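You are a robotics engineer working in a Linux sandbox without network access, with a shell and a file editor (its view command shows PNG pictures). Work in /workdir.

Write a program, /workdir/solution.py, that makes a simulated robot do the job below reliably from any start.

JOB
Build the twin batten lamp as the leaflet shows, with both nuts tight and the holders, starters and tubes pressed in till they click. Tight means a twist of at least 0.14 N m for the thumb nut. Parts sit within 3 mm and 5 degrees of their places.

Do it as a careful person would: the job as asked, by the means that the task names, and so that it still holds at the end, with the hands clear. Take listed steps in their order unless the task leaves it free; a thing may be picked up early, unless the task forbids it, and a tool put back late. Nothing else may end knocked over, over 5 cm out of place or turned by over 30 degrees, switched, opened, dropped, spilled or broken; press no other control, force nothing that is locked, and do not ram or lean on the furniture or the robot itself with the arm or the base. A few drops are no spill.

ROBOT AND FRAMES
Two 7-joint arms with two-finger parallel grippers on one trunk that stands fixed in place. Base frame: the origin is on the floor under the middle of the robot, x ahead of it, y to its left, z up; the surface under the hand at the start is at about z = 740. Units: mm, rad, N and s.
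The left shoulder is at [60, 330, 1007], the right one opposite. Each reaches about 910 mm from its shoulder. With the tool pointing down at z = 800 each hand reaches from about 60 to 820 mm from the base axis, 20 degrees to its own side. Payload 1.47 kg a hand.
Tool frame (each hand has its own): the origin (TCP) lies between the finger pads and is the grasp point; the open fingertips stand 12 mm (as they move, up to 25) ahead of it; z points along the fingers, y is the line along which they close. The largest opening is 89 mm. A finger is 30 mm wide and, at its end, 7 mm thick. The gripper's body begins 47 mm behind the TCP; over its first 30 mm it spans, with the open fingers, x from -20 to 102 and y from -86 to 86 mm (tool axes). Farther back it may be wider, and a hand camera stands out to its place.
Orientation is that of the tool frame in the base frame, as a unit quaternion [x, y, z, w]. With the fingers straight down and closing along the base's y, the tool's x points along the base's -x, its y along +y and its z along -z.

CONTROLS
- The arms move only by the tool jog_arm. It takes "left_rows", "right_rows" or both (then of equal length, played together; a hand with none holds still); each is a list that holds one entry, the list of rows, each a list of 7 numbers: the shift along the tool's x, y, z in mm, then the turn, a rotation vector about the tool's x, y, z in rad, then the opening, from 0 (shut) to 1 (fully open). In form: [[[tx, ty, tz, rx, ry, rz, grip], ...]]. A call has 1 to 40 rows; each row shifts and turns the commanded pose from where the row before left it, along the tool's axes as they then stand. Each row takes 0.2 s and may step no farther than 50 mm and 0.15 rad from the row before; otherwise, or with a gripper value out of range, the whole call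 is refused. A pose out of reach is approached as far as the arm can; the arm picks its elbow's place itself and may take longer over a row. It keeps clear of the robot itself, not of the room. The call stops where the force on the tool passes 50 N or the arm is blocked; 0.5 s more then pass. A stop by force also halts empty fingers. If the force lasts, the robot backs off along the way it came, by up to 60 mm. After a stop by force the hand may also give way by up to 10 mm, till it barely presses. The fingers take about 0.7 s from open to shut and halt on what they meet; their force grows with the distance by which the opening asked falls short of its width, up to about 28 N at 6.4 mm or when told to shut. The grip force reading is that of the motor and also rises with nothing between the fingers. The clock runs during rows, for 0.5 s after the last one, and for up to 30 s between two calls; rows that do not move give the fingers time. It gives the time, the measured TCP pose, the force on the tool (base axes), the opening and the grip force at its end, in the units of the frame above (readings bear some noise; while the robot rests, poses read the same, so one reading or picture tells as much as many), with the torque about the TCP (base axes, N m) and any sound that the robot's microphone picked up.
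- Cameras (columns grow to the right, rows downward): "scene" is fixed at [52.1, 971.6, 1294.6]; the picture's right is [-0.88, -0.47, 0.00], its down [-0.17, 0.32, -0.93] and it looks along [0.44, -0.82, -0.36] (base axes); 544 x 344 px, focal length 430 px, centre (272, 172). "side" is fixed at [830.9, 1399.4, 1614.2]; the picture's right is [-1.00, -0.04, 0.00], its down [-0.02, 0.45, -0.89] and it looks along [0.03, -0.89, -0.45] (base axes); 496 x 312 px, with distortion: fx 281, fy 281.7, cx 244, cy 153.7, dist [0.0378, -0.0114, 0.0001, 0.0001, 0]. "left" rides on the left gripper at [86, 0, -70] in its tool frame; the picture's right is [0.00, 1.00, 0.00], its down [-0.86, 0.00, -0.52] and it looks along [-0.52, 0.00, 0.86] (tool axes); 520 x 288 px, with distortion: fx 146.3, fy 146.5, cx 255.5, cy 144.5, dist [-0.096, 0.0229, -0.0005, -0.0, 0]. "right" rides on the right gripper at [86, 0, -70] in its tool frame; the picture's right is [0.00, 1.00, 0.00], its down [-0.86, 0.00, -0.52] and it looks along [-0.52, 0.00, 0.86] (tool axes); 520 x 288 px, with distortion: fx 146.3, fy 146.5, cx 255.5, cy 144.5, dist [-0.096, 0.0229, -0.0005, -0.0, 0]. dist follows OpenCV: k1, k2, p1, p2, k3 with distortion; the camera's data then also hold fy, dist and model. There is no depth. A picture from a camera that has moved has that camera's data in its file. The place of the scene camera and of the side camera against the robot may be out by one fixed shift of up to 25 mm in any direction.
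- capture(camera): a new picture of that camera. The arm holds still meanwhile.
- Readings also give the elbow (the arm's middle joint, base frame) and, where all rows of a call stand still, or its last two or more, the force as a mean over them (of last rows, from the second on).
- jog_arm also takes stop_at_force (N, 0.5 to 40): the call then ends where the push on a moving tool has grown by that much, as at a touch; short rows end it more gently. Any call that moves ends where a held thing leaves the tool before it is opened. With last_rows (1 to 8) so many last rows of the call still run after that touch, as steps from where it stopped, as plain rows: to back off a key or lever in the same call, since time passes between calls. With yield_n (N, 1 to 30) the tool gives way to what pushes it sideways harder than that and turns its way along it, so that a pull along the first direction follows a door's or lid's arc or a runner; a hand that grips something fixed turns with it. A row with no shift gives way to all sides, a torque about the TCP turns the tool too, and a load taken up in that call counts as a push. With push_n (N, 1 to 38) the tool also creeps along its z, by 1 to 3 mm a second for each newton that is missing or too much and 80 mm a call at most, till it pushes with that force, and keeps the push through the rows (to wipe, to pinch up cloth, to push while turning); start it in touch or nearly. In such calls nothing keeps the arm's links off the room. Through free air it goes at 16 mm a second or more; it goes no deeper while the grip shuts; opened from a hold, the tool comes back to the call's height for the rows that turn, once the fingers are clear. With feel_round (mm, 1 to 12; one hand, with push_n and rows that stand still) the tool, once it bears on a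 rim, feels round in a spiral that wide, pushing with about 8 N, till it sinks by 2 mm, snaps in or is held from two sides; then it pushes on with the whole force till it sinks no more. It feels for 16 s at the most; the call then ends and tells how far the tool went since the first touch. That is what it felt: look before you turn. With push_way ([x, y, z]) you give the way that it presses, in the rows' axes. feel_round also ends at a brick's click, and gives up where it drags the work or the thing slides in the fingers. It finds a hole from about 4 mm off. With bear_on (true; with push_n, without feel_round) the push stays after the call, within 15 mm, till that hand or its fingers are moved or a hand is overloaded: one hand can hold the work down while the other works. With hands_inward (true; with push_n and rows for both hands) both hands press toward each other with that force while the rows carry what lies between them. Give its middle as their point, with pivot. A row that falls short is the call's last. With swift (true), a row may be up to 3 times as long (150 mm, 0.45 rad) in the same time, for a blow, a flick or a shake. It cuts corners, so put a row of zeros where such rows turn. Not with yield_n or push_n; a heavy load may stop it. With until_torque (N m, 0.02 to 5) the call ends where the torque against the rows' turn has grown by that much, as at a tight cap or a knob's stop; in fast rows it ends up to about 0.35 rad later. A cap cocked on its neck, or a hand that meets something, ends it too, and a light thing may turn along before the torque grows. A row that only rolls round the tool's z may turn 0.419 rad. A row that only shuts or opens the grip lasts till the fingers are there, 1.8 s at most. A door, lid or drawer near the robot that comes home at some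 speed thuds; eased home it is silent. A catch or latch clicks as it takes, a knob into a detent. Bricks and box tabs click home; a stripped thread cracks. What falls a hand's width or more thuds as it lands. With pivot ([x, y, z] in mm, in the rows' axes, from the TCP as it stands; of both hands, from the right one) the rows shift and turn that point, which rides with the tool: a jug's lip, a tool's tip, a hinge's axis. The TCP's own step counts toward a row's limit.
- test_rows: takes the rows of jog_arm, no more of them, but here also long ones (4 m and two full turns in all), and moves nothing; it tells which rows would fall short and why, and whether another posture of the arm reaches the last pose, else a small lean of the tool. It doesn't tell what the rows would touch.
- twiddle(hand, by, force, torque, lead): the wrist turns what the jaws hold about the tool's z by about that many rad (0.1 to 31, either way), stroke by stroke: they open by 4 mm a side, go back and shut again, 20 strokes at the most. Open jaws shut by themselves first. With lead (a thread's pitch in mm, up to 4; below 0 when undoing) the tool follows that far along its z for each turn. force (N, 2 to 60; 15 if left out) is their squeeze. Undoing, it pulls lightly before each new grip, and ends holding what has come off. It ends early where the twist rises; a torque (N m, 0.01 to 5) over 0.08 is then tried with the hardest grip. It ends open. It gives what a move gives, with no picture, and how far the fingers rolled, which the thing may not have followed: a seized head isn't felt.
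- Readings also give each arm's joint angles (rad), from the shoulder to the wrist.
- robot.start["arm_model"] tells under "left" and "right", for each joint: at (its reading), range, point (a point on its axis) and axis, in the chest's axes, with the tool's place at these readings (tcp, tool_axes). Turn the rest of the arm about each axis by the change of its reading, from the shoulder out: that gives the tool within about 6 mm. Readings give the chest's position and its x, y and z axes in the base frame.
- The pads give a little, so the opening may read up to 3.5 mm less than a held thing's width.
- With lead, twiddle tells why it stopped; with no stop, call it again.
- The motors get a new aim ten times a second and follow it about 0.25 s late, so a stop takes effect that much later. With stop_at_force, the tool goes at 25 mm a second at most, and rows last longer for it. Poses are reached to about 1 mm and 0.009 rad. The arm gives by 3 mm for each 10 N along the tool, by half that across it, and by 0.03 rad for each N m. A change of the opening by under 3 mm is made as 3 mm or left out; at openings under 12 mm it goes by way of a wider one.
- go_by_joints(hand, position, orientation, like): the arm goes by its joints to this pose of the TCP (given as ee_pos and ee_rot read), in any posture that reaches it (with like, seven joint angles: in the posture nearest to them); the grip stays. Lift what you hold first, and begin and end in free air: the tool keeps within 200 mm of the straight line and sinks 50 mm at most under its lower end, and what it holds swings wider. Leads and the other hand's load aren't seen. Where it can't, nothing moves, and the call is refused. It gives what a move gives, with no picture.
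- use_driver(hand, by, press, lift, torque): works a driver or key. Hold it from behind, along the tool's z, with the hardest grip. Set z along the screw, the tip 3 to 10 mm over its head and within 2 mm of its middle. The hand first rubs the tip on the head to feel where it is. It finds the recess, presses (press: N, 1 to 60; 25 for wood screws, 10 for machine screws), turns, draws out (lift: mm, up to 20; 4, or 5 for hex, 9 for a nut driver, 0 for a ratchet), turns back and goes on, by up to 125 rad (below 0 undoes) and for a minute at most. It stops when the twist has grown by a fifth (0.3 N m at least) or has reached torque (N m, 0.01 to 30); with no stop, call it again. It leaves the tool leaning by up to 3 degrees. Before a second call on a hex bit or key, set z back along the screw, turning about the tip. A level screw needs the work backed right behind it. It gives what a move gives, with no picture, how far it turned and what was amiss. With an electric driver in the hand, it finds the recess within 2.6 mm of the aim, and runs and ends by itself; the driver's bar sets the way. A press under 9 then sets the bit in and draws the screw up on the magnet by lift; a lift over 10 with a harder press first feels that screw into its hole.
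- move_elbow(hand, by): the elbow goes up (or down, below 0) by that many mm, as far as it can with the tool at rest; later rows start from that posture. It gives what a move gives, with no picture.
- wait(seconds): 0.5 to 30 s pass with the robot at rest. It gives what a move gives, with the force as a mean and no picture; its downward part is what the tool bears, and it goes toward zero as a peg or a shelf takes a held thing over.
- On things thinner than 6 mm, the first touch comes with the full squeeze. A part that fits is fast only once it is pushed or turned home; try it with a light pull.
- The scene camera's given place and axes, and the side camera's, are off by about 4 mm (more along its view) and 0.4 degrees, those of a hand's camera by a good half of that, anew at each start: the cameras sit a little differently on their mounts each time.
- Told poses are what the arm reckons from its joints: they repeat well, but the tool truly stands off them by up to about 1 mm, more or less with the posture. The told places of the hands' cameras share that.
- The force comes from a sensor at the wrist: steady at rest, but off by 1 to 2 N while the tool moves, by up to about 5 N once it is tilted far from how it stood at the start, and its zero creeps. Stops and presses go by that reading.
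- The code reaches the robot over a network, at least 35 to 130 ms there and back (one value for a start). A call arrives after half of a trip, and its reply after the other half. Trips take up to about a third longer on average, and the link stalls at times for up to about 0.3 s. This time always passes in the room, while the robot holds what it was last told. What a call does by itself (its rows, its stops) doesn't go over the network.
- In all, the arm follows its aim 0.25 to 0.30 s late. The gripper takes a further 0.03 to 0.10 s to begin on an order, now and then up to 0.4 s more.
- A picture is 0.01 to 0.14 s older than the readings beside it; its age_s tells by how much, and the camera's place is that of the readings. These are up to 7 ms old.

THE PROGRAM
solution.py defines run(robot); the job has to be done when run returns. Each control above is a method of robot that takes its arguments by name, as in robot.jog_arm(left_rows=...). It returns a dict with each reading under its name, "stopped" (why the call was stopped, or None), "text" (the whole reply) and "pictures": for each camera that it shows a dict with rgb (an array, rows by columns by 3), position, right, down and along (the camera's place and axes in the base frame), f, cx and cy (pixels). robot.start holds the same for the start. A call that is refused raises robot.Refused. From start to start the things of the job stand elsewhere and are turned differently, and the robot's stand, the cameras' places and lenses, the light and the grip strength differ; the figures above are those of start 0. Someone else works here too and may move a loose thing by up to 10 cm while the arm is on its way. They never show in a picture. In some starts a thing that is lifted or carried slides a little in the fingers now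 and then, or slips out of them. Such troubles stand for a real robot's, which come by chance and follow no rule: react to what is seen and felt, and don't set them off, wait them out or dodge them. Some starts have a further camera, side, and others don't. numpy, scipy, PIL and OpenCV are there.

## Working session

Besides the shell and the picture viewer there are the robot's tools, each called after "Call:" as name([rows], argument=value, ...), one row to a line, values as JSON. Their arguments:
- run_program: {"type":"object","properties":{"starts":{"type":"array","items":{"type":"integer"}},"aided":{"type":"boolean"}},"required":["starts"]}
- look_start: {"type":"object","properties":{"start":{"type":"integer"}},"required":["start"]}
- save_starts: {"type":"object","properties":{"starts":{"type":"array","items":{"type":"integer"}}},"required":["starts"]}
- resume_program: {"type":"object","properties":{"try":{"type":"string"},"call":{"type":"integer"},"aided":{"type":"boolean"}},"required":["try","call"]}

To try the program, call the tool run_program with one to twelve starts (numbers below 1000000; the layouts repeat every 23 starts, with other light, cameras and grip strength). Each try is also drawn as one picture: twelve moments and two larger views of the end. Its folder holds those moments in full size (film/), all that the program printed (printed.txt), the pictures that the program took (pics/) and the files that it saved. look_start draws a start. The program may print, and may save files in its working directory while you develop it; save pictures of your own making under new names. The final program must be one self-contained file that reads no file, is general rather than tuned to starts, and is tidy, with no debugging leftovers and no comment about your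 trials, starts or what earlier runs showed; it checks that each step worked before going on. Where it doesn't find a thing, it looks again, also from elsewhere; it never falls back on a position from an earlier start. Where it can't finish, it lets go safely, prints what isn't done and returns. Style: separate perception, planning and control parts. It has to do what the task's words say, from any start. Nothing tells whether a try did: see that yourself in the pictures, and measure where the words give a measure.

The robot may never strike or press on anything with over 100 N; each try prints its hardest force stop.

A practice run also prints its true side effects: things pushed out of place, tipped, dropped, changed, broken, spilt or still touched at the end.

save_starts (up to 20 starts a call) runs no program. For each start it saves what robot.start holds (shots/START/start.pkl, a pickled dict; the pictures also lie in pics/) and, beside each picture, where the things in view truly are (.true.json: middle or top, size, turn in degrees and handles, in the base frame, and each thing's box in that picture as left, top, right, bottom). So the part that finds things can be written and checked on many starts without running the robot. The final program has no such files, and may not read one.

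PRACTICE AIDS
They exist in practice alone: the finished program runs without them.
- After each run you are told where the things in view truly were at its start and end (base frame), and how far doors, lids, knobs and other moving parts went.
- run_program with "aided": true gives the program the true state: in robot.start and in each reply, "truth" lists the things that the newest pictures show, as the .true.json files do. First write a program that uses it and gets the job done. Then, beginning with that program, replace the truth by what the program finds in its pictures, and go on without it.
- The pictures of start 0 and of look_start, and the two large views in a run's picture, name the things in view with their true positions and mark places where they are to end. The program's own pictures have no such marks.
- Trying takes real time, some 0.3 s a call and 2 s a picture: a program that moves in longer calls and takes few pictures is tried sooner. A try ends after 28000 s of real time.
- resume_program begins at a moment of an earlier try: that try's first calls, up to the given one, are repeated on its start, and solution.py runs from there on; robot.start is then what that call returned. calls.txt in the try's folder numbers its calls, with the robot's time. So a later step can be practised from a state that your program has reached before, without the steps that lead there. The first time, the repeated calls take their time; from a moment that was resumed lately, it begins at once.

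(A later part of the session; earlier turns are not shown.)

```bash
cd /workdir && cat src/d2_find.py src/e_kinematics.py src/f_paths.py
```

```text
# ======================================================================================
# Perception: finding the tray and the parts
# ======================================================================================


def level_grid(centre, half, cell):
    """A square grid of points at the centre's height; rows go along x, columns along y."""
    line = np.arange(-half, half + 1, cell)
    return centre + line[:, None, None] * X + line[None, :, None] * Y


def laid_flat(view, image, grid):
    """The image as it falls on a grid of points; zero where the camera does not see them."""
    pixels = np.float32(view.pixels(grid.reshape(-1, 3)).reshape(*grid.shape[:2], 2))
    return cv2.remap(np.float32(image), pixels[..., 0], pixels[..., 1], cv2.INTER_LINEAR)


def find_tray(view, height):
    """The tray's pose and the share of its outline that is borne out: white, edged by the mat."""
    cell, grid = 4, level_grid(np.r_[view.eye[:2, 3], height], 560, 4)
    r, g, b = view.rgb.transpose(2, 0, 1) + 8
    white = (b > 0.8 * r) & (r > 0.82 * g) & (g > 0.55 * np.percentile(g, 95))
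    white, mat = laid_flat(view, white, grid), laid_flat(view, (r < 0.85 * g) & ~white, grid)
    guesses = []
    for yaw in rad(np.arange(-88, 92, 4)):
        x, y, _ = np.abs(level_grid(np.zeros(3), 220, cell) @ turn(Z, yaw)).transpose(2, 0, 1)
        inside, ring = (x < 64) & (y < 172), (x < 100) & (y < 208) & ((x > 72) | (y > 180))
        score = sum(cv2.filter2D(image, -1, np.float32(mask / mask.sum()), borderType=cv2.BORDER_CONSTANT)
                    for image, mask in ((white, inside), (mat, ring)))
        guesses.append((score.max(), pose(grid[np.unravel_index(score.argmax(), score.shape)], turn(Z, yaw))))
    guesses.sort(key=lambda guess: -guess[0])
    fits = [fit(TRAY, [view], guess, (30, 30, 20, 1e-5, 1e-5, 0.2), (8, 6, 4, 3, 2)) for _, guess in guesses[:3]]
    return max(fits, key=lambda result: result[1])



def colour_map(kind, views, grid, covers):
    """For each grid point, from -1 to 1, whether the views show the kind's colour there."""
    total, weights = np.zeros((2, *grid.shape[:2]), np.float32)
    coarse = grid[::2, ::2]
    for view in views:
        sight = (coarse - view.eye[:3, 3]).reshape(-1, 3)
        weight = ramp(-unit(sight)[:, 2], 0.45, 1.0) ** 4
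        weight[weight > 0] *= view.shows(view.eye[:3, 3] + 2 * sight[weight > 0], covers)
        weight = cv2.resize(np.float32(weight.reshape(coarse.shape[:2])), grid.shape[1::-1])
        total += weight * (2 * laid_flat(view, view.likeness(kind.colour), grid) - 1)
        weights += weight
    return (total - 0.001) / (weights + 0.003)


def stencil(kind, place, cell):
    """Weights that are positive under a part and negative round it."""
    half = int((np.ptp(kind.shape.corners, axis=0).max() / 2 + 12) / cell)
    inside = np.zeros((2 * half + 1, 2 * half + 1), np.uint8)
    for solid in kind.shape.bulk:
        corners = np.int32(16 * (apply(place, solid.corners)[:, 1::-1] / cell + half))
        cv2.fillConvexPoly(inside, cv2.convexHull(corners), 1, shift=4)
    ring = (ndimage.distance_transform_edt(inside == 0) <= 5 / cell) & (inside == 0)
    return np.float32(0.55 * inside / inside.sum() - 0.45 * ring / ring.sum())


def guess_poses(kind, ups, views, scene, centre, half, cell, covers):
    """Resting poses that the colours round the centre suggest, with their scores, best first."""
    grid = level_grid(centre, half, cell)
    grid[..., 2] = ndimage.uniform_filter(scene.ground(grid), int(30 / cell))
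    colours = colour_map(kind, views, grid + 12 * Z, covers)
    guesses = []
    for up, yaw in itertools.product(ups, rad(np.arange(0, 180, 3) if kind is TUBE else np.arange(0, 360, 15))):
        score = cv2.filter2D(colours, -1, stencil(kind, kind.resting(up, yaw, np.zeros(3)), cell))
        peaks = (score >= cv2.dilate(score, np.ones((9, 9)))) & (score > 0.2)
        for at in sorted(zip(*np.nonzero(peaks)), key=lambda at: -score[at])[:10]:
            guesses.append((score[at], kind.resting(up, yaw, grid[at])))
    return sorted(guesses, key=lambda guess: -guess[0])


def distinct(kind, guesses, distance, angle):
    """Drops each guess that lies that near to a better one."""
    kept = []
    for score, place in guesses:
        middle = apply(place, kind.middle)
        if not any(np.linalg.norm(middle - apply(other, kind.middle)) < distance
                   and gap_between(place, other)[1] <= angle for _, other in kept):
            kept.append((score, place))
    return kept


def spot_parts(kind, views, scene):
    """Places on the bench where a part of this kind may lie, the likeliest first."""
    guesses = guess_poses(kind, kind.ups[:1], views, scene, scene.board[:3, 3], 600, 3, scene.covers())
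    return [(score, Part(kind, place)) for score, place in distinct(kind, guesses, 22, np.pi)]


def colour_share(kind, views, place):
    """The share of a part that shows in its colour."""
    points = apply(place, np.vstack([(s.corners + s.corners.mean(axis=0)) / 2 for s in kind.shape.bulk]))
    shares = [sample(np.float32(view.likeness(kind.colour)), view.pixels(points)[None])[0, view.shows(points)]
              for view in views]
    return np.sum(np.concatenate(shares)) / max(sum(map(len, shares)), 1)


def spun(kind, place):
    """The poses that a part's outline hardly tells apart: only its pins show how a starter is spun."""
    spins = np.arange(6) * np.pi / 6 if kind is STARTER else [0.0]
    return [place @ pose(axes=turn(Z, spin)) for spin in spins]


def grounded(kind, place, eye, scene):
    """Slides a part along the line of sight onto the level surface on which it nearly lies."""
    corners = apply(place, kind.shape.corners)
    ground = scene.ground(corners)
    gap = np.min(corners[:, 2] - ground)
    if np.ptp(ground) > 0 or abs(gap) > 4.5:
        return place
    sight = apply(place, kind.middle) - eye
    return shifted(place, -0.8 * gap * sight / sight[2])


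def locate(kind, views, scene, near, without=None, within=30):
    """The pose of the part that the views show near a point, and how well they bear it out."""
    covers, middle = scene.covers(without), pose(kind.middle)

    def refined(guess):
        place, _ = fit(kind.shape, views, guess, (6, 6, 6, 0.1, 0.1, 0.1), (6, 4, 3), covers, about=middle)
        return fit(kind.shape, views, place, (4, 4, 4, 0.2, 0.2, 0.2), (3, 3, 2, 2), covers, about=middle)

    size = np.ptp(kind.shape.corners, axis=0).max()
    guesses = guess_poses(kind, kind.ups, views, scene, near, within + size / 2 + 10, 1.5, covers)
    guesses = [g for g in guesses if np.linalg.norm((apply(g[1], kind.middle) - near)[:2]) < within]
    fits = [refined(guess) for _, guess in distinct(kind, guesses[:150], 6, 0.5)[:12]]
    fits = [(place, score) for place, score in fits if colour_share(kind, views, place) > 0.5]
    place, score = max(fits, key=lambda result: result[1], default=(None, 0.0))
    if kind is STARTER and fits:
        reverse = place @ pose((0, 0, 34), turn(Y, np.pi))
        place, score = max(map(refined, spun(kind, place) + spun(kind, reverse)), key=lambda result: result[1])
    return (grounded(kind, place, views[0].eye[:3, 3], scene) if fits else None), score

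# ======================================================================================
# Planning: arm kinematics
# ======================================================================================


class Kinematics:
    """One arm, from the robot's own model: a ball shoulder, an elbow and an offset wrist."""

    def __init__(self, model, chest):
        self.range = np.array(model["range"], float)
        self.points = apply(chest, model["point"])
        self.axes = unit(np.array(model["axis"]) @ chest[:3, :3].T)
        tool_axes = np.array(model["tool_axes"], float)
        self.tool = chest @ pose(model["tcp"], axes_from(tool_axes[2], tool_axes[1]))
        links = self.links(-np.array(model["at"]))
        self.points = np.array([apply(t, p) for t, p in zip(links, self.points)])
        self.axes = np.array([t[:3, :3] @ a for t, a in zip(links, self.axes)])
        self.tool = links[6] @ self.tool
        self.shoulder, self.elbow, self.wrist = self.points[[0, 3, 4]]

    def links(self, joints):
        """How each link is displaced at these joint angles (one set, or a stack)."""
        total, out = np.eye(4), []
        for i in range(7):
            step = np.zeros(joints.shape[:-1] + (4, 4))
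            step[..., :3, :3] = turn(self.axes[i], joints[..., i])
            step[..., :3, 3] = self.points[i] - step[..., :3, :3] @ self.points[i]
            step[..., 3, 3] = 1
            total = total @ step
            out.append(total)
        return out

    def forward(self, joints):
        return self.links(joints)[6] @ self.tool

    def balls(self, joints):
        """Centres and radii of balls that cover the arm from the elbow to the flange."""
        links = self.links(joints)
        bend = self.wrist + self.axes[4] * dot(self.elbow - self.wrist, self.axes[4])
        flange = self.points[6]
        knuckle = flange + self.axes[6] * dot(self.wrist - flange, self.axes[6])
        cover = [(2, self.elbow, 90), (3, bend, 80), (3, (2 * bend + self.wrist) / 3, 60),
                 (3, (bend + 2 * self.wrist) / 3, 65), (3, self.wrist, 70),
                 (5, knuckle, 55), (5, (knuckle + flange) / 2, 45)]
        centres = [links[i][..., :3, :3] @ p + links[i][..., :3, 3] for i, p, _ in cover]
        return np.stack(centres, axis=-2), np.array([r for _, _, r in cover], float)

    def postures(self, target, margin=0.12):
        """All joint sets, finely sampled, that put the tool at the target."""
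        a, moved = self.axes, target @ inverse(self.tool)
        q7 = np.tile(np.arange(self.range[6, 0] + margin, self.range[6, 1] - margin, 0.025), 2)
        branch = np.repeat([1.0, -1.0], len(q7) // 2)
        back = turn(a[6], -q7)
        reach = apply(moved, back @ (self.wrist - self.points[6]) + self.points[6]) - self.shoulder
        axis6 = back @ a[5] @ moved[:3, :3].T
        upper, fore = self.elbow - self.shoulder, self.wrist - self.elbow
        bend = (dot(reach, reach) - upper @ upper - fore @ fore) / (
            2 * np.linalg.norm(upper) * np.linalg.norm(fore))
        q4 = angle_about(a[3], fore, upper) + np.arccos(np.clip(bend, -1, 1))
        elbow = turn(a[3], q4)
        line0, axis5_0, line = unit(upper + elbow @ fore), elbow @ a[4], unit(reach)
        along, skew = dot(axis5_0, line0), dot(axis6, line)
        swivel = -along * skew / np.sqrt(np.maximum((1 - along ** 2) * (1 - skew ** 2), 1e-12))
        ok = (np.abs(bend) < 0.975) & (np.abs(swivel) < 1)
        q4, q7, branch, elbow, line0, axis5_0, line, axis6, swivel = (
            v[ok] for v in (q4, q7, branch, elbow, line0, axis5_0, line, axis6, swivel))
        frame = axes_from(line, axis6)
        across = (swivel[:, None] * frame[..., 1]
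                  + (branch * np.sqrt(1 - swivel ** 2))[:, None] * frame[..., 0])
        ball = axes_from(line, across) @ axes_from(line0, axis5_0).transpose(0, 2, 1)
        axis3, axis5 = ball @ a[2], ball @ elbow @ a[4]
        q2 = -angle_between(axis3, a[2])
        q1 = angle_about(a[0], turn(a[1], q2) @ a[2], axis3)
        q3 = angle_about(axis3, turn(a[0], q1) @ a[1], ball @ a[1])
        q5 = angle_about(axis5, ball @ elbow @ a[5], axis6)
        q6 = angle_about(axis6, axis5 * np.sign(a[4] @ a[6]), moved[:3, :3] @ a[6])
        joints = np.stack([q1, q2, q3, q4, q5, q6, q7], axis=-1)
        flipped = joints * [1, -1, 1, 1, 1, 1, 1] - np.sign(joints) * [np.pi, 0, np.pi, 0, 0, 0, 0]
        joints = np.vstack([joints, flipped])
        inside = (joints > self.range[:, 0] + margin) & (joints < self.range[:, 1] - margin)
        return joints[inside.all(axis=1)]

    def nudged(self, joints, by):
        """Joint angles nearby that shift the tool by about that much."""
        here = inverse(self.forward(joints))
        scale = np.array([1, 1, 1, 200, 200, 200])
        slopes = np.array([untwist(here @ t) * scale for t in self.forward(joints + 1e-3 * np.eye(7))]).T / 1e-3
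        wish = np.r_[here[:3, :3] @ by, 0, 0, 0]
        step = slopes.T @ np.linalg.solve(slopes @ slopes.T + 900 * np.eye(6), wish)
        return np.clip(joints + step, self.range[:, 0] + 0.1, self.range[:, 1] - 0.1)


# ======================================================================================
# Planning: clearance, postures and paths
# ======================================================================================


def clearance(poses, points, radii, boxes, enough=30.0):
    """For each pose, the least gap between balls that ride on it and the boxes."""
    centre = (points.min(axis=0) + points.max(axis=0)) / 2
    bound = np.max(np.linalg.norm(points - centre, axis=1) + radii)
    centres = poses[:, :3, :3] @ centre + poses[:, :3, 3]
    gaps = np.full(len(poses), enough)
    for box in boxes:
        near = box.distance(centres) - bound < gaps
        if near.any():
            placed = points @ poses[near, :3, :3].transpose(0, 2, 1) + poses[near, None, :3, 3]
            gaps[near] = np.minimum(gaps[near], (box.distance(placed) - radii).min(axis=1))
    return gaps


def arm_clearance(model, joints, boxes):
    centres, radii = model.balls(joints)
    return np.min([(box.distance(centres) - radii).min(axis=-1) for box in boxes], axis=0)


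def best_posture(model, target, boxes, near, pull=0.3):
    """The most comfortable clear posture for a tool pose, and its cost; None, inf if none."""
    joints = model.postures(target, 0.2)
    joints = joints[(np.abs(joints[:, 0]) < 2.2) & (np.abs(joints[:, 2]) < 2.4)]
    if not len(joints):
        return None, np.inf
    centres, radii = model.balls(joints)
    hand, hand_radii = hand_balls(60.0)
    own = np.linalg.norm(centres[:, :4, None] - apply(target, hand), axis=-1) - radii[:4, None] - hand_radii
    room = arm_clearance(model, joints, boxes)
    slack = np.minimum(joints - model.range[:, 0], model.range[:, 1] - joints)
    cost = (8 * np.sum(np.maximum(0.6 - slack, 0) ** 2, axis=1) + 6 * np.maximum(1.3 - joints[:, 3], 0) ** 2
            + np.maximum(model.shoulder[2] + 170 - centres[:, 0, 2], 0) / 150
            + np.maximum(80 - room, 0) / 40 + 0.08 * joints[:, 4] ** 2
            + pull * np.linalg.norm((joints - near) * [1, 1, 1, 1, 0.7, 0.7, 0.5], axis=1))
    cost[(room < 25) | (own.min(axis=(1, 2)) < 0)] = np.inf
    best = np.argmin(cost)
    return (joints[best] if np.isfinite(cost[best]) else None), cost[best]


def plan_path(model, start, end, boxes, load, depth=5):
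    """Joint way points after start up to end, or None. load: balls that ride on the tool."""
    joints = np.linspace(start, end, int(np.abs(end - start).max() / 0.03) + 3)
    tools = model.forward(joints)
    gaps = np.minimum(clearance(tools, *load, boxes), arm_clearance(model, joints, boxes))
    from_ends = np.abs(joints[:, None] - joints[[0, -1]]).max(axis=2)
    lack = np.minimum(16, (gaps[[0, -1]] - 2 + 30 * from_ends).min(axis=1)) - gaps
    tips = tools[:, :3, 3]
    swing = np.linalg.norm(tips - np.linspace(tips[0], tips[-1], len(tips)), axis=1)
    if lack.max() > 0:
        via = model.nudged(joints[np.argmax(lack)], (Z - 0.4 * X) * min(lack.max() + 25, 120))
    elif swing.max() > 130 or tips[:, 2].min() < tips[[0, -1], 2].min() - 35:
        via = joints[len(joints) // 2]
    else:
        return [end]
    first = depth and plan_path(model, start, via, boxes, load, depth - 1)
    second = first and plan_path(model, via, end, boxes, load, depth - 1)
    return first + second if second else None


def plan_look(arm, point, height, boxes, yaws, lean=-0.2):
    """A tool pose with the camera that high over the point, or as near to there as the arm gets."""
    inward = unit((arm.model.shoulder - point) * [1, 1, 0]) + 0.25 * Z
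    for back in (0, 30, 60, 100, 150, 220):
        options = []
        for yaw in yaws:
            axes = pointing_down(yaw, lean)
            target = pose(point + height * Z + back * inward - axes @ arm.camera.mount[:3, 3], axes)
            if clearance(target[None], *hand_balls(OPEN), boxes)[0] > 25:
                options.append((best_posture(arm.model, target, boxes, arm.joints)[1], target))
        cost, target = min(options, key=lambda option: option[0], default=(np.inf, None))
        if np.isfinite(cost):
            return target
    return None
```

```bash
cd /workdir && cat src/g_transfers.py src/h_arm.py src/i_cell.py
```

```text
# ======================================================================================
# Planning: how to take a part and where to put it
# ======================================================================================

APPROACH = 45.0   # from how far the fingers come at a part
RELEASE = 9.0     # by how much they open to let go


@dataclass(eq=False)
class Grasp:
    hold: np.ndarray    # the tool's pose in the part's frame
    width: float
    opening: float
    cost: float


@dataclass(eq=False)
class Transfer:
    arm: object
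    part: Part
    grasp: Grasp
    goal: np.ndarray    # the part's pose in the tray's frame
    seat: tuple         # None if the part is only laid down anew
    cost: float


def hand_room(tools, opening, boxes):
    """For each tool pose, the least gap between the hand and the boxes."""
    return np.minimum(clearance(tools, finger_points(opening), 0.0, boxes, 9.0),
                      clearance(tools, *hand_balls(opening), boxes, 6.0) + 3.0)


def grasp_axes(part, pinch):
    """Tool axes, in the part's frame, that come from above with a fairly level closing line."""
    up, spin = part.pose[2, :3], part.kind.spin
    lines = [pinch.axis, -pinch.axis]
    if spin is not None:
        lines = turn(spin, rad(np.arange(0, 360, 15))) @ unit(np.cross(spin, up) + 1e-6 * pinch.axis)
    leans = np.arange(-20, 21, 10) if part.kind is TUBE or pinch.width > 30 else np.arange(-54, 55, 6)
    return np.reshape([axes_from(turn(line, lean) @ (line * (line @ up) - up), line)
                       for line in lines if abs(line @ up) < 0.62 for lean in rad(leans)], (-1, 3, 3))


def plan_grasps(part, pinches, boxes, least_room):
    """The ways in which the fingers get round a part where it lies."""
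    grasps = []
    steps = np.array(list(itertools.product(np.arange(-12, 13, 4), [0], [-3, -1, 0.5, 2, 3.5, 5, 7, 10])))
    for pinch in pinches:
        centre, axes = pinch.spots.mean(axis=0), grasp_axes(part, pinch)
        spots = ((pinch.spots - centre) @ axes)[:, None] - steps[:, None]
        share = np.mean((np.abs(spots[..., 0]) < 14.5) & (spots[..., 2] < 0), axis=-1)
        way, step = np.nonzero(share >= pinch.share)
        holds = np.tile(np.eye(4), (len(way), 1, 1))
        holds[:, :3, :3] = axes[way]
        holds[:, :3, 3] = centre + dot(axes[way], (steps[step] - tip_ahead(pinch.width) * Z)[:, None])
        tools = part.pose @ holds
        room = hand_room(tools, pinch.width, boxes)
        wanted = (room >= least_room) & (clearance(tools, *hand_balls(pinch.width), part.boxes(), 1.0) > 0)
        cost = (2.5 * (1 - share[way, step]) + 0.015 * np.abs(steps[step, 0]) + 0.15 * np.maximum(3.5 - room, 0)
                + np.abs(tools[:, 2, 1]) + 1 + tools[:, 2, 2] + pinch.cost)
        found = []
        for play, penalty in ((9, 0.0), (5.5, 0.3), (3, 0.9)):
            fits, opening = wanted.copy(), pinch.width + 2 * play
            for back in (0, 15, APPROACH):
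                fits[fits] = hand_room(tools[fits] @ pose(-back * Z), opening, boxes) >= least_room
            found += [(way[i], cost[i] + penalty, i, opening) for i in np.flatnonzero(fits)]
            wanted &= ~fits
        for _, group in itertools.groupby(sorted(found), key=lambda entry: entry[0]):
            grasps += [Grasp(holds[i], pinch.width, opening, total) for _, total, i, opening in list(group)[:4]]
    return grasps


def seat_goals(kind, seats):
    """All poses in which a part sits rightly in one of the seats."""
    yaws = np.arange(0, 360, 15 if kind is NUT else 180)
    spins = np.arange(0, 360, 15) if kind is TUBE else [0]
    return [(seat, pose(seat, turn(Z, rad(yaw)) @ turn(Y, rad(spin))))
            for seat in seats for yaw in yaws for spin in spins]


def plan_transfer(arms, part, grasps, goals, scene):
    """The best way to take a part to one of the goals without letting go of it, or None."""
    boxes, options, postures = scene.boxes(without=part), [], {}

    def posture_cost(arm, tool):
        key = (arm.name, *np.round(tool[:3, 3] / 20), *np.round(tool[:3, 1:3].ravel() * 12))
        if key not in postures:
            postures[key] = best_posture(arm.model, tool, boxes, arm.joints, pull=0)[1]
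        return postures[key]

    for width in {grasp.width for grasp in grasps}:
        group = [grasp for grasp in grasps if grasp.width == width]
        holds = np.array([grasp.hold for grasp in group])
        for seat, goal in goals:
            tools = scene.tray @ goal @ holds
            tilt = np.arccos(np.clip(-tools[:, 2, 2], -1, 1))
            usable = (tilt < rad(78)) & (np.abs(tools[:, 2, 1]) < 0.4)
            cost = 0.5 * tilt ** 2
            if seat and part.kind not in (DRIVER, TUBE):    # the camera has to look down on the seat
                usable &= tools[:, 2, 0] > 0
                cost = 3 * (tilt - rad(63)) ** 2
            room = np.zeros(len(tools))
            room[usable] = hand_room(tools[usable], width + RELEASE, boxes)
            cost += 0.08 * (9 - room)
            options += [(group[i].cost + cost[i], group[i], seat, goal, tools[i])
                        for i in np.flatnonzero(room > (2.5 if seat else 1.0))]
    best = None
    for cost, grasp, seat, goal, tool in sorted(options, key=lambda option: option[0]):
        if best and (cost >= best.cost or len(postures) > 250):
            break
        for arm in arms:
            total = cost + posture_cost(arm, part.pose @ grasp.hold)
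            if total < (best.cost if best else np.inf):
                total += posture_cost(arm, tool)
            if total < (best.cost if best else np.inf):
                best = Transfer(arm, part, grasp, goal, seat, total)
    return best


def plan_fitting(arms, part, seats, scene, least_room=1.5):
    """How to take a part straight to one of the seats, or None."""
    pinches = [pinch for pinch in part.kind.pinches if pinch.axis[2] == 0]
    grasps = plan_grasps(part, pinches, scene.boxes(without=part), least_room)
    return plan_transfer(arms, part, grasps, seat_goals(part.kind, seats), scene)


def free_spots(part, scene):
    """Level spots with room round them where a part can be laid down, the handiest first."""
    spots = apply(scene.board, list(itertools.product((-250, -190, -40, 30, 100, 160), range(-360, 361, 60), [0])))
    spots[:, 2] = scene.ground(spots)
    radius = min(np.ptp(part.kind.shape.corners, axis=0).max() / 2, 70)
    level = np.all(scene.ground(spots[:, None] + circle(radius + 30, 0)) == spots[:, 2:], axis=1)
    room = np.min([box.distance(spots) for box in scene.things(without=part)], axis=0) - radius
    cost = (0.3 * np.abs(spots[:, 1] - scene.tray[1, 3]) + 0.2 * np.linalg.norm(spots - part.middle, axis=1)
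            + 0.6 * np.abs(spots[:, 0] - 480) + 4 * np.maximum(70 - room, 0))
    usable = level & (room > 35)
    return spots[usable][np.argsort(cost[usable])]


def lying_goals(part, spot, yaws, scene):
    """Poses in which a part lies at the spot, if possible with the side up that is up now."""
    kind, up = part.kind, part.pose[2, :3]
    axis = Z if kind.spin is None else kind.spin
    first = 0.0 if kind.spin is None else angle_about(axis, kind.ups[0], up)
    sides = turn(axis, first + np.arange(1 if kind is DRIVER else 4) * np.pi / 2) @ kind.ups[0]
    return [(None, inverse(scene.tray) @ kind.resting(side, yaw, spot))
            for side in [side for side in sides if side @ up > 0.7] or sides for yaw in yaws]


def plan_relaying(arms, part, seats, scene, least_room=1.5):
    """How to lay a part down so that it can be taken to one of the seats from there, or None."""
    grasps = plan_grasps(part, part.kind.pinches, scene.boxes(without=part), least_room)
    rest = Scene(scene.tray, scene.board, [other for other in scene.loose if other is not part], scene.fitted)
    options = []
    for spot in free_spots(part, scene)[:8] if grasps else []:
        for yaw in rad(np.arange(0, 360, 45)):
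            there = plan_transfer(arms, part, grasps, lying_goals(part, spot, [yaw], scene), scene)
            onward = there and plan_fitting(arms, Part(part.kind, scene.tray @ there.goal), seats, rest)
            if onward:
                options.append((there.cost + 2 * onward.cost, there))
        if options:
            return min(options, key=lambda option: option[0])[1]
    return None

# ======================================================================================
# Control: one arm
# ======================================================================================


class Setback(Exception):
    """A step did not work out; it may be tried again."""


def note(text):
    print(text, flush=True)


class Link:
    """The robot, with its latest readings and what it has heard."""

    def __init__(self, robot):
        self.robot, self.reading, self.clicks = robot, robot.start, 0

    def call(self, name, **arguments):
        try:
            self.reading = getattr(self.robot, name)(**arguments)
        except self.robot.Refused as refusal:
            raise Setback(f"{name} was refused: {refusal}") from refusal
        self.clicks += self.reading["text"].count("snap")
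        return self.reading


class Arm:
    """Moves one arm and keeps track of the pose that it is aiming for."""

    def __init__(self, link, name):
        start = link.reading
        self.link, self.name, self.offset = link, name, np.zeros(3)
        self.model = Kinematics(start["arm_model"][name],
                                pose(start["chest position"], np.transpose(start["chest axes"])))
        self.aim, self.grip = self.pose, self.opening
        self.camera = Camera(start["pictures"][name], self.pose)

    def read(self, key):
        return np.array(self.link.reading[f"{self.name}_{key}"], float)

    @property
    def pose(self):
        return pose(self.read("ee_pos") + self.offset, Rotation.from_quat(self.read("ee_rot")).as_matrix())

    @property
    def joints(self):
        return self.read("joint angles")

    @property
    def opening(self):
        return float(np.clip(self.read("opening"), 0, OPEN))

    def boxes(self):
        """The arm and its hand as obstacles for the other arm."""
        centres, radii = self.model.balls(self.joints)
        return ([Box(pose(centre), -radius * np.ones(3), radius * np.ones(3)) for centre, radius in zip(centres, radii)]
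                + [Box(self.pose, (-60, -90, -190), (120, 90, 25))])

    def look(self):
        picture = self.link.robot.capture(camera=self.name)["pictures"][self.name]
        return View(picture["rgb"], self.camera, self.pose, self.opening)

    def jog(self, steps, **options):
        rows = [[*map(float, step), self.grip / OPEN] for step in steps]
        return self.link.call("jog_arm", **{f"{self.name}_rows": [rows]}, **options)["stopped"]

    def set_opening(self, width):
        self.grip = float(np.clip(width, 0, OPEN))
        self.jog([np.zeros(6)])

    def move(self, target, step=25.0, force=None):
        """Goes straight to a pose by that many mm a row; tells whether it got there unstopped."""
        start, six = self.aim, untwist(inverse(self.aim) @ target)
        count = int(np.clip(np.ceil(max(np.linalg.norm(six[:3]) / step, np.linalg.norm(six[3:]) / 0.1)), 1, 40))
        steps = [np.r_[Rotation.from_rotvec(-six[3:] * i / count).apply(six[:3]), six[3:]] / count
                 for i in range(count)]
        stopped = self.jog(steps, **({"stop_at_force": force} if force else {}))
        self.aim = target
        if stopped:
            way = unit(target[:3, 3] - start[:3, 3])
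            self.aim = shifted(target, way * (way @ (self.pose[:3, 3] - target[:3, 3])))
            distance, angle = gap_between(self.aim, self.pose)
            if distance > 3 or angle > 0.03:
                self.aim = self.pose
        return not stopped

    def shift(self, by, step=25.0, force=None):
        return self.move(shifted(self.aim, by), step, force)

    def settle(self, target, within=0.45):
        """Goes to a pose in free air, and takes out what the joints' friction leaves over."""
        self.move(target, step=8)
        for _ in range(3):
            error = target[:3, 3] - self.pose[:3, 3]
            if np.linalg.norm(error[:2]) < within:
                break
            self.shift(error * (0.7 if np.linalg.norm(error) < 1 else 1))

    def swing(self, target, joints):
        """Goes to a pose by the joints, ending in the given posture; by halves if that is refused."""
        try:
            reading = self.link.call("go_by_joints", hand=self.name, like=joints.tolist(),
                                     position=(target[:3, 3] - self.offset).tolist(),
                                     orientation=Rotation.from_matrix(target[:3, :3]).as_quat().tolist())
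        except Setback:
            if np.abs(joints - self.joints).max() > 0.5:
                half = (joints + self.joints) / 2
                self.swing(self.model.forward(half), half)
                self.swing(target, joints)
            elif not self.move(target) or gap_between(self.pose, target)[0] > 10:
                raise
            return
        self.aim = self.pose if reading["stopped"] else target
        if reading["stopped"]:
            raise Setback(f"the {self.name} arm was stopped: {reading['stopped']}")

    def travel(self, target, boxes, near=None, carried=()):
        """Goes to a pose on a path that keeps hand, arm and carried points off the boxes."""
        joints, _ = (best_posture(self.model, target, boxes, self.joints) if near is None
                     else best_posture(self.model, target, boxes, near, pull=5))
        if joints is None:
            raise Setback(f"a pose is out of the {self.name} arm's reach")
        centres, radii = hand_balls(self.opening)
        points = np.vstack([centres, finger_points(self.opening)[::3], np.reshape(carried, (-1, 3))])
        path = plan_path(self.model, self.joints, joints, boxes, (points, np.pad(radii, (0, len(points) - len(radii)))))
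        if not path:
            raise Setback(f"the {self.name} arm has no clear path")
        for via in path[:-1]:
            self.swing(self.model.forward(via), via)
        self.swing(target, joints)



# ======================================================================================
# Control: both arms looking over the bench
# ======================================================================================

BENCH = np.array([600.0, 50.0, 740.0])    # about the middle of the surface before the robot


class Workcell:
    """The two arms, of which one works at a time, and what they have seen."""

    def __init__(self, robot):
        self.link = Link(robot)
        self.arms = {name: Arm(self.link, name) for name in HANDS}
        self.scene = None

    def boxes(self, arm, without=None):
        """What that arm has to keep off; all near the bench, as long as that is not known."""
        unknown = [Box(pose(BENCH), (-2000, -2000, -500), (2000, 2000, 90)),
                   Box(pose(BENCH), (160, -2000, -500), (2000, 2000, 280))]
        return (self.scene.boxes(without) if self.scene else unknown) + self.arms[OTHER[arm.name]].boxes()

    def park(self, arm):
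        target = pose((300, SIDE[arm.name] * 500, 980), pointing_down(0, -0.2))
        if gap_between(arm.pose, target)[0] > 20:
            arm.travel(target, self.boxes(arm))

    def engage(self, arm):
        self.park(self.arms[OTHER[arm.name]])
        return arm

    def arm_near(self, point):
        return self.arms["left" if point[1] > 0 else "right"]

    def look_down(self, arm, point, height, yaws=(0.0,), lean=-0.2):
        """A view from that high over a point."""
        self.engage(arm)
        target = plan_look(arm, point, height, self.boxes(arm), yaws, lean)
        if target is None:
            raise Setback(f"the {arm.name} arm cannot look at {np.round(point)}")
        arm.travel(target, self.boxes(arm))
        if arm.grip < OPEN:
            arm.set_opening(OPEN)
        return arm.look()

    def find_tray(self):
        for name, x, y, height in (("left", 0, 0, 430), ("right", -40, -150, 400), ("left", -60, 200, 380),
                                   ("right", -100, -50, 330)):
            view = self.look_down(self.arms[name], BENCH + (x, y, 0), height)
            tray, score = find_tray(view, BENCH[2] - TABLE_TOP)
            if score > 0.6:
                return tray
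        raise Setback("the tray is not to be seen")

    def calibrate(self):
        """Finds the tray, and trims each hand's camera, and the arms to each other, on it."""
        tray = self.find_tray()
        self.scene = Scene(tray, tray, [], [])
        found = {}
        for name, arm in self.arms.items():
            views = [self.look_down(arm, apply(tray, (x, SIDE[name] * y, 0)), height, [SIDE[name] * yaw], lean)
                     for x, y, height, yaw, lean in ((-15, -60, 190, -1.6, 0.3), (-80, 60, 180, 0, -1.1),
                                                     (-15, 110, 200, 1.6, -0.2))]
            found[name] = calibrate(arm.camera, views, tray)
        tray = found["left"] @ twist(untwist(inverse(found["left"]) @ found["right"]) / 2)
        for name, arm in self.arms.items():
            arm.offset = arm.offset + tray[:3, 3] - found[name][:3, 3]
            arm.aim = arm.pose
        self.scene = Scene(tray, tray, [], [])

    def survey(self, variant=0):
        """Looks over the whole bench and finds the loose parts; a variant looks from elsewhere."""
        scene, views = self.scene, []
        nudge = turn(Z, 2.4 * variant) @ X * (35 if variant else 0)
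        for x, y in ((110, -300), (-110, -300), (-110, 0), (110, 0), (110, 300), (-110, 300)):
            point = apply(scene.board, (x, y, 0)) + nudge
            views.append(self.look_down(self.arms["right" if y < 0 else "left"], point, 260))
        known, scene.loose = scene.loose, []
        for kind in (TUBE, DRIVER, NUT, STARTER, HOLDER):
            missing = len(scene.free_seats(kind))
            for _, part in spot_parts(kind, views, scene)[:missing + 4] if missing else []:
                part = self.confirm(part, known, views)
                if part and not any(np.linalg.norm(part.middle - other.middle) < 12 for other in scene.loose):
                    scene.loose.append(part)
                    missing -= 1
                if not missing:
                    break

    def confirm(self, guess, known, views):
        """The part that a guess stands for: a known one that has not moved, or else one seen from close by."""
        for part in known:
            if part.kind is guess.kind and np.linalg.norm(part.middle - guess.middle) < 20:
                if fit(part.kind.shape, views, part.pose, (0.3,) * 3 + (0.005,) * 3, (2,))[1] > 0.6:
                    return part
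        return guess if self.inspect(guess, self.arm_near(guess.middle)) else None

    def inspect(self, part, arm):
        """Measures a part's pose from two views close by; tells whether it is there."""
        height = 190 if part.kind is TUBE else 140
        self.engage(arm)
        above = plan_look(arm, part.middle, height, self.boxes(arm), np.arange(-3, 3) * np.pi / 3)
        if above is None:
            return False
        arm.travel(above @ pose(-25 * Y), self.boxes(arm))
        if arm.grip < OPEN:
            arm.set_opening(OPEN)
        views = [arm.look()]
        arm.move(above @ pose(25 * Y))
        views.append(arm.look())
        place, score = locate(part.kind, views, self.scene, part.middle, without=part)
        note(f"{part.kind.name} near {np.round(part.middle)} seen with score {score:.2f}")
        if score > 0.55:
            part.pose = place
        return score > 0.55
```

```bash
cd /workdir && cat dev/hook.py dev/e6.py dev/pre.py dev/dv.py dev/show.py dev/t_plan.py dev/x.sh dev/fake.py
```

```text
# ---- development hook ----
import pickle, time
np.set_printoptions(precision=2, suppress=True, linewidth=200)
class Spy:
    def __init__(s, r):
        s.r=r; s.Refused=r.Refused; s.start=r.start; s.last=r.start; s.n=0; s.truth=r.start.get('truth'); s.tag=''; s.log=open('spy.txt','w'); s.t0=time.time()
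    def __getattr__(s, name):
        def f(**k):
            s.n+=1
            try: r=getattr(s.r,name)(**k)
            except s.Refused as e: print(s.n,name,'REFUSED',e,file=s.log,flush=True); raise
            if name=='capture':
                h=k['camera']; d=dict(r['pictures'][h]); d['read']={a:v for a,v in s.last.items() if a not in('pictures','arm_model')}; d['truth']=s.truth=r.get('truth'); d['hand']=h; d['tag']=s.tag
                pickle.dump(d,open(f'cap_{s.n:03d}.pkl','wb')); print(s.n,'capture',h,file=s.log,flush=True)
            else:
                s.last=r; h=k.get('hand') or ('left' if 'left_rows' in k else 'right')
                o={a:v for a,v in k.items() if a not in('hand','position','orientation','like') and 'rows' not in a}
                if 'like' in k: o['dq']=round(float(np.abs(np.array(k['like'])-r[h+'_joint angles']).max()),2); o['q']=r[h+'_joint angles']
                print(s.n,name[:4],h[0],r['time'],'rt%d'%(time.time()-s.t0),r[h+'_ee_pos'],'F',r[h+'_wrist_force'],'w',r[h+'_opening'],o or '',[x[:140] for x in r['text'].split('chest axes')[1].split('\n')[1:] if 'head pan' not in x] or '',file=s.log,flush=True)
            return r
        return f

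def dev_truth(robot,name,near):
    T=[t for t in robot.truth or [] if t['name']==name]
    if T: t=min(T,key=lambda t:np.linalg.norm(np.array(t['centre'])-near)); return t['centre'],t['yaw'],t['tilt'],t['foot_top_z']
def dev_cal(cell):
    for h,a in cell.arms.items(): pickle.dump((a.camera.__dict__,shifted(cell.scene.tray,-a.offset)),open(f'cal_{h}.pkl','wb'))
def run(robot):
    robot=Spy(robot); c=Workcell(robot); robot.tag='cal'; c.calibrate(); dev_cal(c); robot.tag='survey'; c.survey(); sc=c.scene; arms=list(c.arms.values())
    for kind in (HOLDER,STARTER,TUBE):
      for _ in range(8):
        seats=sc.free_seats(kind)
        if not seats: break
        P=[p for p in sc.loose if p.kind is kind]
        t=next(filter(None,(f(arms,p,seats,sc,r) for r in (1.5,.4) for f in (plan_fitting,plan_relaying) for p in P)),None)
        if not t: print('noplan'); break
        a,p,g=c.engage(t.arm),t.part,t.grasp; print('==',robot.n,kind.name,a.name,t.seat,g.width,g.opening,p.middle)
        T=p.pose@g.hold; a.set_opening(g.opening); q=best_posture(a.model,T,c.boxes(a,p),a.joints)[0]
        a.travel(T@pose(-APPROACH*Z),c.boxes(a),near=q); robot.tag=('pre',kind.name,p.pose); v=a.look()
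        T2,s=fit(kind.shape,[v],p.pose,(1.5,1.5,.3,.01,.01,.04),(4,3,2),sc.covers(p),about=pose(kind.middle,p.pose[:3,:3].T)); print(' pre',round(s,2),apply(T2,kind.middle)-p.middle,dev_truth(robot,kind.name,p.middle))
        ok=a.move(T,step=5,force=6); a.set_opening(0); hold=inverse(p.pose)@a.pose; print(' grip',ok,a.opening); a.shift(50*Z)
        robot.tag=('lift',kind.name,hold); v=a.look(); ab=pose(kind.middle,hold[:3,:3])
        T2,s=fit(kind.shape,[v],a.pose@inverse(g.hold),(1.5,.6,1.5,.02,.05,.02),(4,3,2),about=ab); print(' lift',round(s,2),untwist(inverse(ab)@g.hold@inverse(a.pose)@T2@ab),dev_truth(robot,kind.name,p.middle))
        hold=inverse(T2)@a.pose if t.seat and s>.7 else g.hold
        carried=apply(inverse(hold),kind.shape.corners); sc.loose.remove(p)
        G=sc.tray@t.goal@hold; q=best_posture(a.model,G,c.boxes(a),a.joints)[0]
        a.travel(shifted(G,55*Z),c.boxes(a),near=q,carried=carried)
        if not t.seat:
            a.move(shifted(G,8*Z)); ok=a.move(shifted(G,-3*Z),step=1.5,force=2.5); print(' laid',ok,a.pose[2,3]-G[2,3]); a.set_opening(g.width+18); a.shift(50*Z); p.pose=sc.tray@t.goal; sc.loose.append(p); robot.tag='insp'; c.inspect(p,a); continue
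        for h in (55,20):
            if h<55: a.move(shifted(G,h*Z),step=8); print(' err',a.pose[:3,3]-a.aim[:3,3])
            robot.tag=('hover',kind.name,hold,t.goal); v=a.look(); cov=[(kind.shape.solids,a.pose@inverse(hold))]+[x.cover for x in sc.fitted]
            tr,s=fit(TRAY,[v],sc.tray,(2,2,.3,1e-5,1e-5,.01),(4,3,2),cov); print(' tray',round(s,2),untwist(inverse(sc.tray)@tr)); G=tr@t.goal@hold
            T2,s=fit(kind.shape,[v],a.pose@inverse(hold),(1.5,.6,1.5,.02,.05,.02),(4,3,2),on_tray=True,about=ab); print(' hand',round(s,2),T2[:3,3]-(a.pose@inverse(hold))[:3,3],T2[:3,2])
        a.move(shifted(G,13*Z),step=1.2); print(' err',a.pose[:3,3]-a.aim[:3,3])
        ok=a.move(shifted(G,-6*Z),step=1.2,force=5); robot.tag=('touch',kind.name,hold,t.goal); a.look(); print(' touch',robot.n,ok,a.pose[:3,3]-G[:3,3],a.read('wrist_force'),dev_truth(robot,kind.name,G[:3,3]))
        if a.pose[2,3]-G[2,3]<9:
          for i in range(12):
            n0=c.link.clicks; a.shift(-2*Z); print('  (%.1f %.0f %d)'%(a.pose[2,3]-G[2,3],a.read('wrist_force')[2],c.link.clicks),end='')
            if a.read('wrist_force')[2]>32: break
          a.shift(Z*(a.pose[2,3]-a.aim[2,3]))
        a.set_opening(g.width+RELEASE); a.shift(50*Z); robot.tag=('after',kind.name,hold,t.goal); a.look(); print(' after',robot.n,dev_truth(robot,kind.name,G[:3,3]))
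        p.pose=sc.tray@t.goal; p.seat=t.seat; sc.fitted.append(p)
    print('real',time.time()-robot.t0)
import sys,glob,time; sys.path.insert(0,'/workdir/dev')
from cam import load,save,grid,up
exec(compile(''.join(open(f).read() for f in sorted(glob.glob('/workdir/src/*.py'))+['/workdir/dev/dv.py']),'/workdir/solution.py','exec'))
np.set_printoptions(precision=3,suppress=True,linewidth=160)
import pickle
def tp(r,h): return pose(r[h+'_ee_pos'],Rotation.from_quat(r[h+'_ee_rot']).as_matrix())
def mkview(p,cams): h=p['hand']; return View(p['rgb'],cams[h],tp(p['read'],h),p['read'][h+'_opening'])
def cams0():
    s=pickle.load(open('/workdir/shots/0/start.pkl','rb')); c={h:Camera(s['pictures'][h],tp(s,h)) for h in HANDS}
    import os
    if os.path.exists('/workdir/dev/cams0.pkl'):
        for h,d in pickle.load(open('/workdir/dev/cams0.pkl','rb')).items(): c[h].__dict__.update(d)
    return c
def lying(c,head,mid,el=0):
    z=turn(Z,rad(head))@turn(Y,-rad(el))@X; return pose(np.array(c)-z*mid,axes_from(z,Z))
def draw(view,things,k=3,box=None,at=None):
    im=cv2.resize(view.rgb.astype(np.uint8),None,fx=k,fy=k,interpolation=cv2.INTER_CUBIC); c=None
    for shape,T,*l in things:
        P,_,_=shape.outline(apply(inverse(T),view.eye[:3,3]),None if l and l[0] else T[2,:3]); P=apply(T,P); uv=view.pixels(P)
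        if c is None and len(uv): c=(uv.min(0)+uv.max(0))/2
        for u,v in uv[view.shows(P)]: cv2.circle(im,(int(round((u+.5)*k-.5)),int(round((v+.5)*k-.5))),1 if k>3 else 0,(255,0,0),-1)
    if at is not None: c=np.array(at)
    if box:
        c=(np.clip(c,0,[519,287])*k).astype(int); im=cv2.copyMakeBorder(im,box,box,box,box,0)[c[1]:c[1]+2*box,c[0]:c[0]+2*box]
    return im
def dataset(d):
    import glob
    cams={}; tray={}
    for h in HANDS:
        c,T=load(f'{d}/cal_{h}.pkl'); cams[h]=Camera.__new__(Camera); cams[h].__dict__.update(c); tray[h]=T
    out=[]
    for f in sorted(glob.glob(d+'/cap_*.pkl')):
        p=load(f); v=mkview(p,cams); v.tag=p['tag']; v.truth=p['truth']; v.h=p['hand']; v.n=int(f[-7:-4]); out.append(v)
    for h in HANDS:
        c=[v for v in out if v.tag=='cal' and v.h==h]; top=apply(tray[h],patch((-50,50),(-140,140),(0,0))[::7])
        if c: w=np.median(np.vstack([sample(v.rgb,v.pixels(top)[None])[0,v.shows(top)] for v in c]),axis=0); cams[h].white=w/w.mean()
    return out,tray
def mkscene(T): return Scene(T,T,[],[])
exec(open('/workdir/dev/pre.py').read())
K={k.name:k for k in (DRIVER,NUT,HOLDER,STARTER,TUBE)}
V,tray=dataset(glob.glob('/workdir/runs/'+sys.argv[1])[0]); ims=[]
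for v in V:
    if v.tag[0] in sys.argv[2].split(',') and (len(sys.argv)<4 or sys.argv[3] in v.tag[1]):
        k=K[v.tag[1]]; T=v.tag[2] if v.tag[0]=='pre' else v.tool@inverse(v.tag[2])
        im=draw(v,[(k.shape,T)] if v.tag[0]!='after' else [],k=3,box=170,at=(255,170)); cv2.putText(im,'%d %s'%(v.n,v.tag[0]),(2,14),0,.5,(255,255,0),1); ims.append(im)
save('/tmp/a.png',grid(ims[:20],5))
exec(open('/workdir/dev/pre.py').read()); exec(open('/workdir/dev/fake.py').read())
K={k.name:k for k in (DRIVER,NUT,HOLDER,STARTER,TUBE)}
L=load('/workdir/dev/layouts.pkl')
link=Link(Fake(0)); arms=[Arm(link,h) for h in HANDS]
def desc(t):
    a=t.part.pose@t.grasp.hold; b=t.goal@t.grasp.hold
    return '%s%d/%d:%.1f'%(t.arm.name[0],np.degrees(angle_between(a[:3,2],-Z)),np.degrees(angle_between(b[:3,2],-Z)),t.cost)
for n in [int(a) for a in sys.argv[1:]] or sorted(L):
    sc=mkscene(L[n][0]); sc.loose=[Part(K[k],T) for k,T in L[n][1]]; out=str(n); t0=time.time()
    for k in K.values():
        seats=list(k.seats); out+=' |'
        while seats:
            P=[p for p in sc.loose if p.kind is k]
            t=next(filter(None,(f(arms,p,seats,sc,r) for r in (1.5,.4) for f in (plan_fitting,plan_relaying) for p in P)),None)
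            if t and not t.seat:
                out+=' [%s w%d/%d @%d,%d]'%(desc(t),t.grasp.width,t.grasp.opening,*apply(t.goal,k.middle)[:2].round()); t.part.pose=sc.tray@t.goal; continue
            if t: out+=' '+desc(t); seat,goal,p=t.seat,t.goal,t.part
            else: out+=' NO'; seat=seats[0]; goal=pose(seat); p=P[0]
            seats.remove(seat); sc.loose.remove(p); sc.fitted.append(Part(k,sc.tray@goal))
    print(out,'%.0fs'%(time.time()-t0),flush=True)
cd /workdir; cat src/*.py dev/hook.py "$@" > solution.py
class Fake:
    class Refused(Exception): pass
    def __init__(s,n=0):
        s.start=load(f'/workdir/shots/{n}/start.pkl'); s.r=dict(s.start); s.k={h:Kinematics(s.start['arm_model'][h],pose([0,0,1007])) for h in HANDS}; s.n=0
    def go_by_joints(s,hand,position,orientation,like):
        s.n+=1; s.r['time']+=.7+np.abs(np.array(like)-s.r[hand+'_joint angles']).max()/.8
        s.r.update({hand+'_ee_pos':position,hand+'_ee_rot':orientation,hand+'_joint angles':like}); return s.r
```

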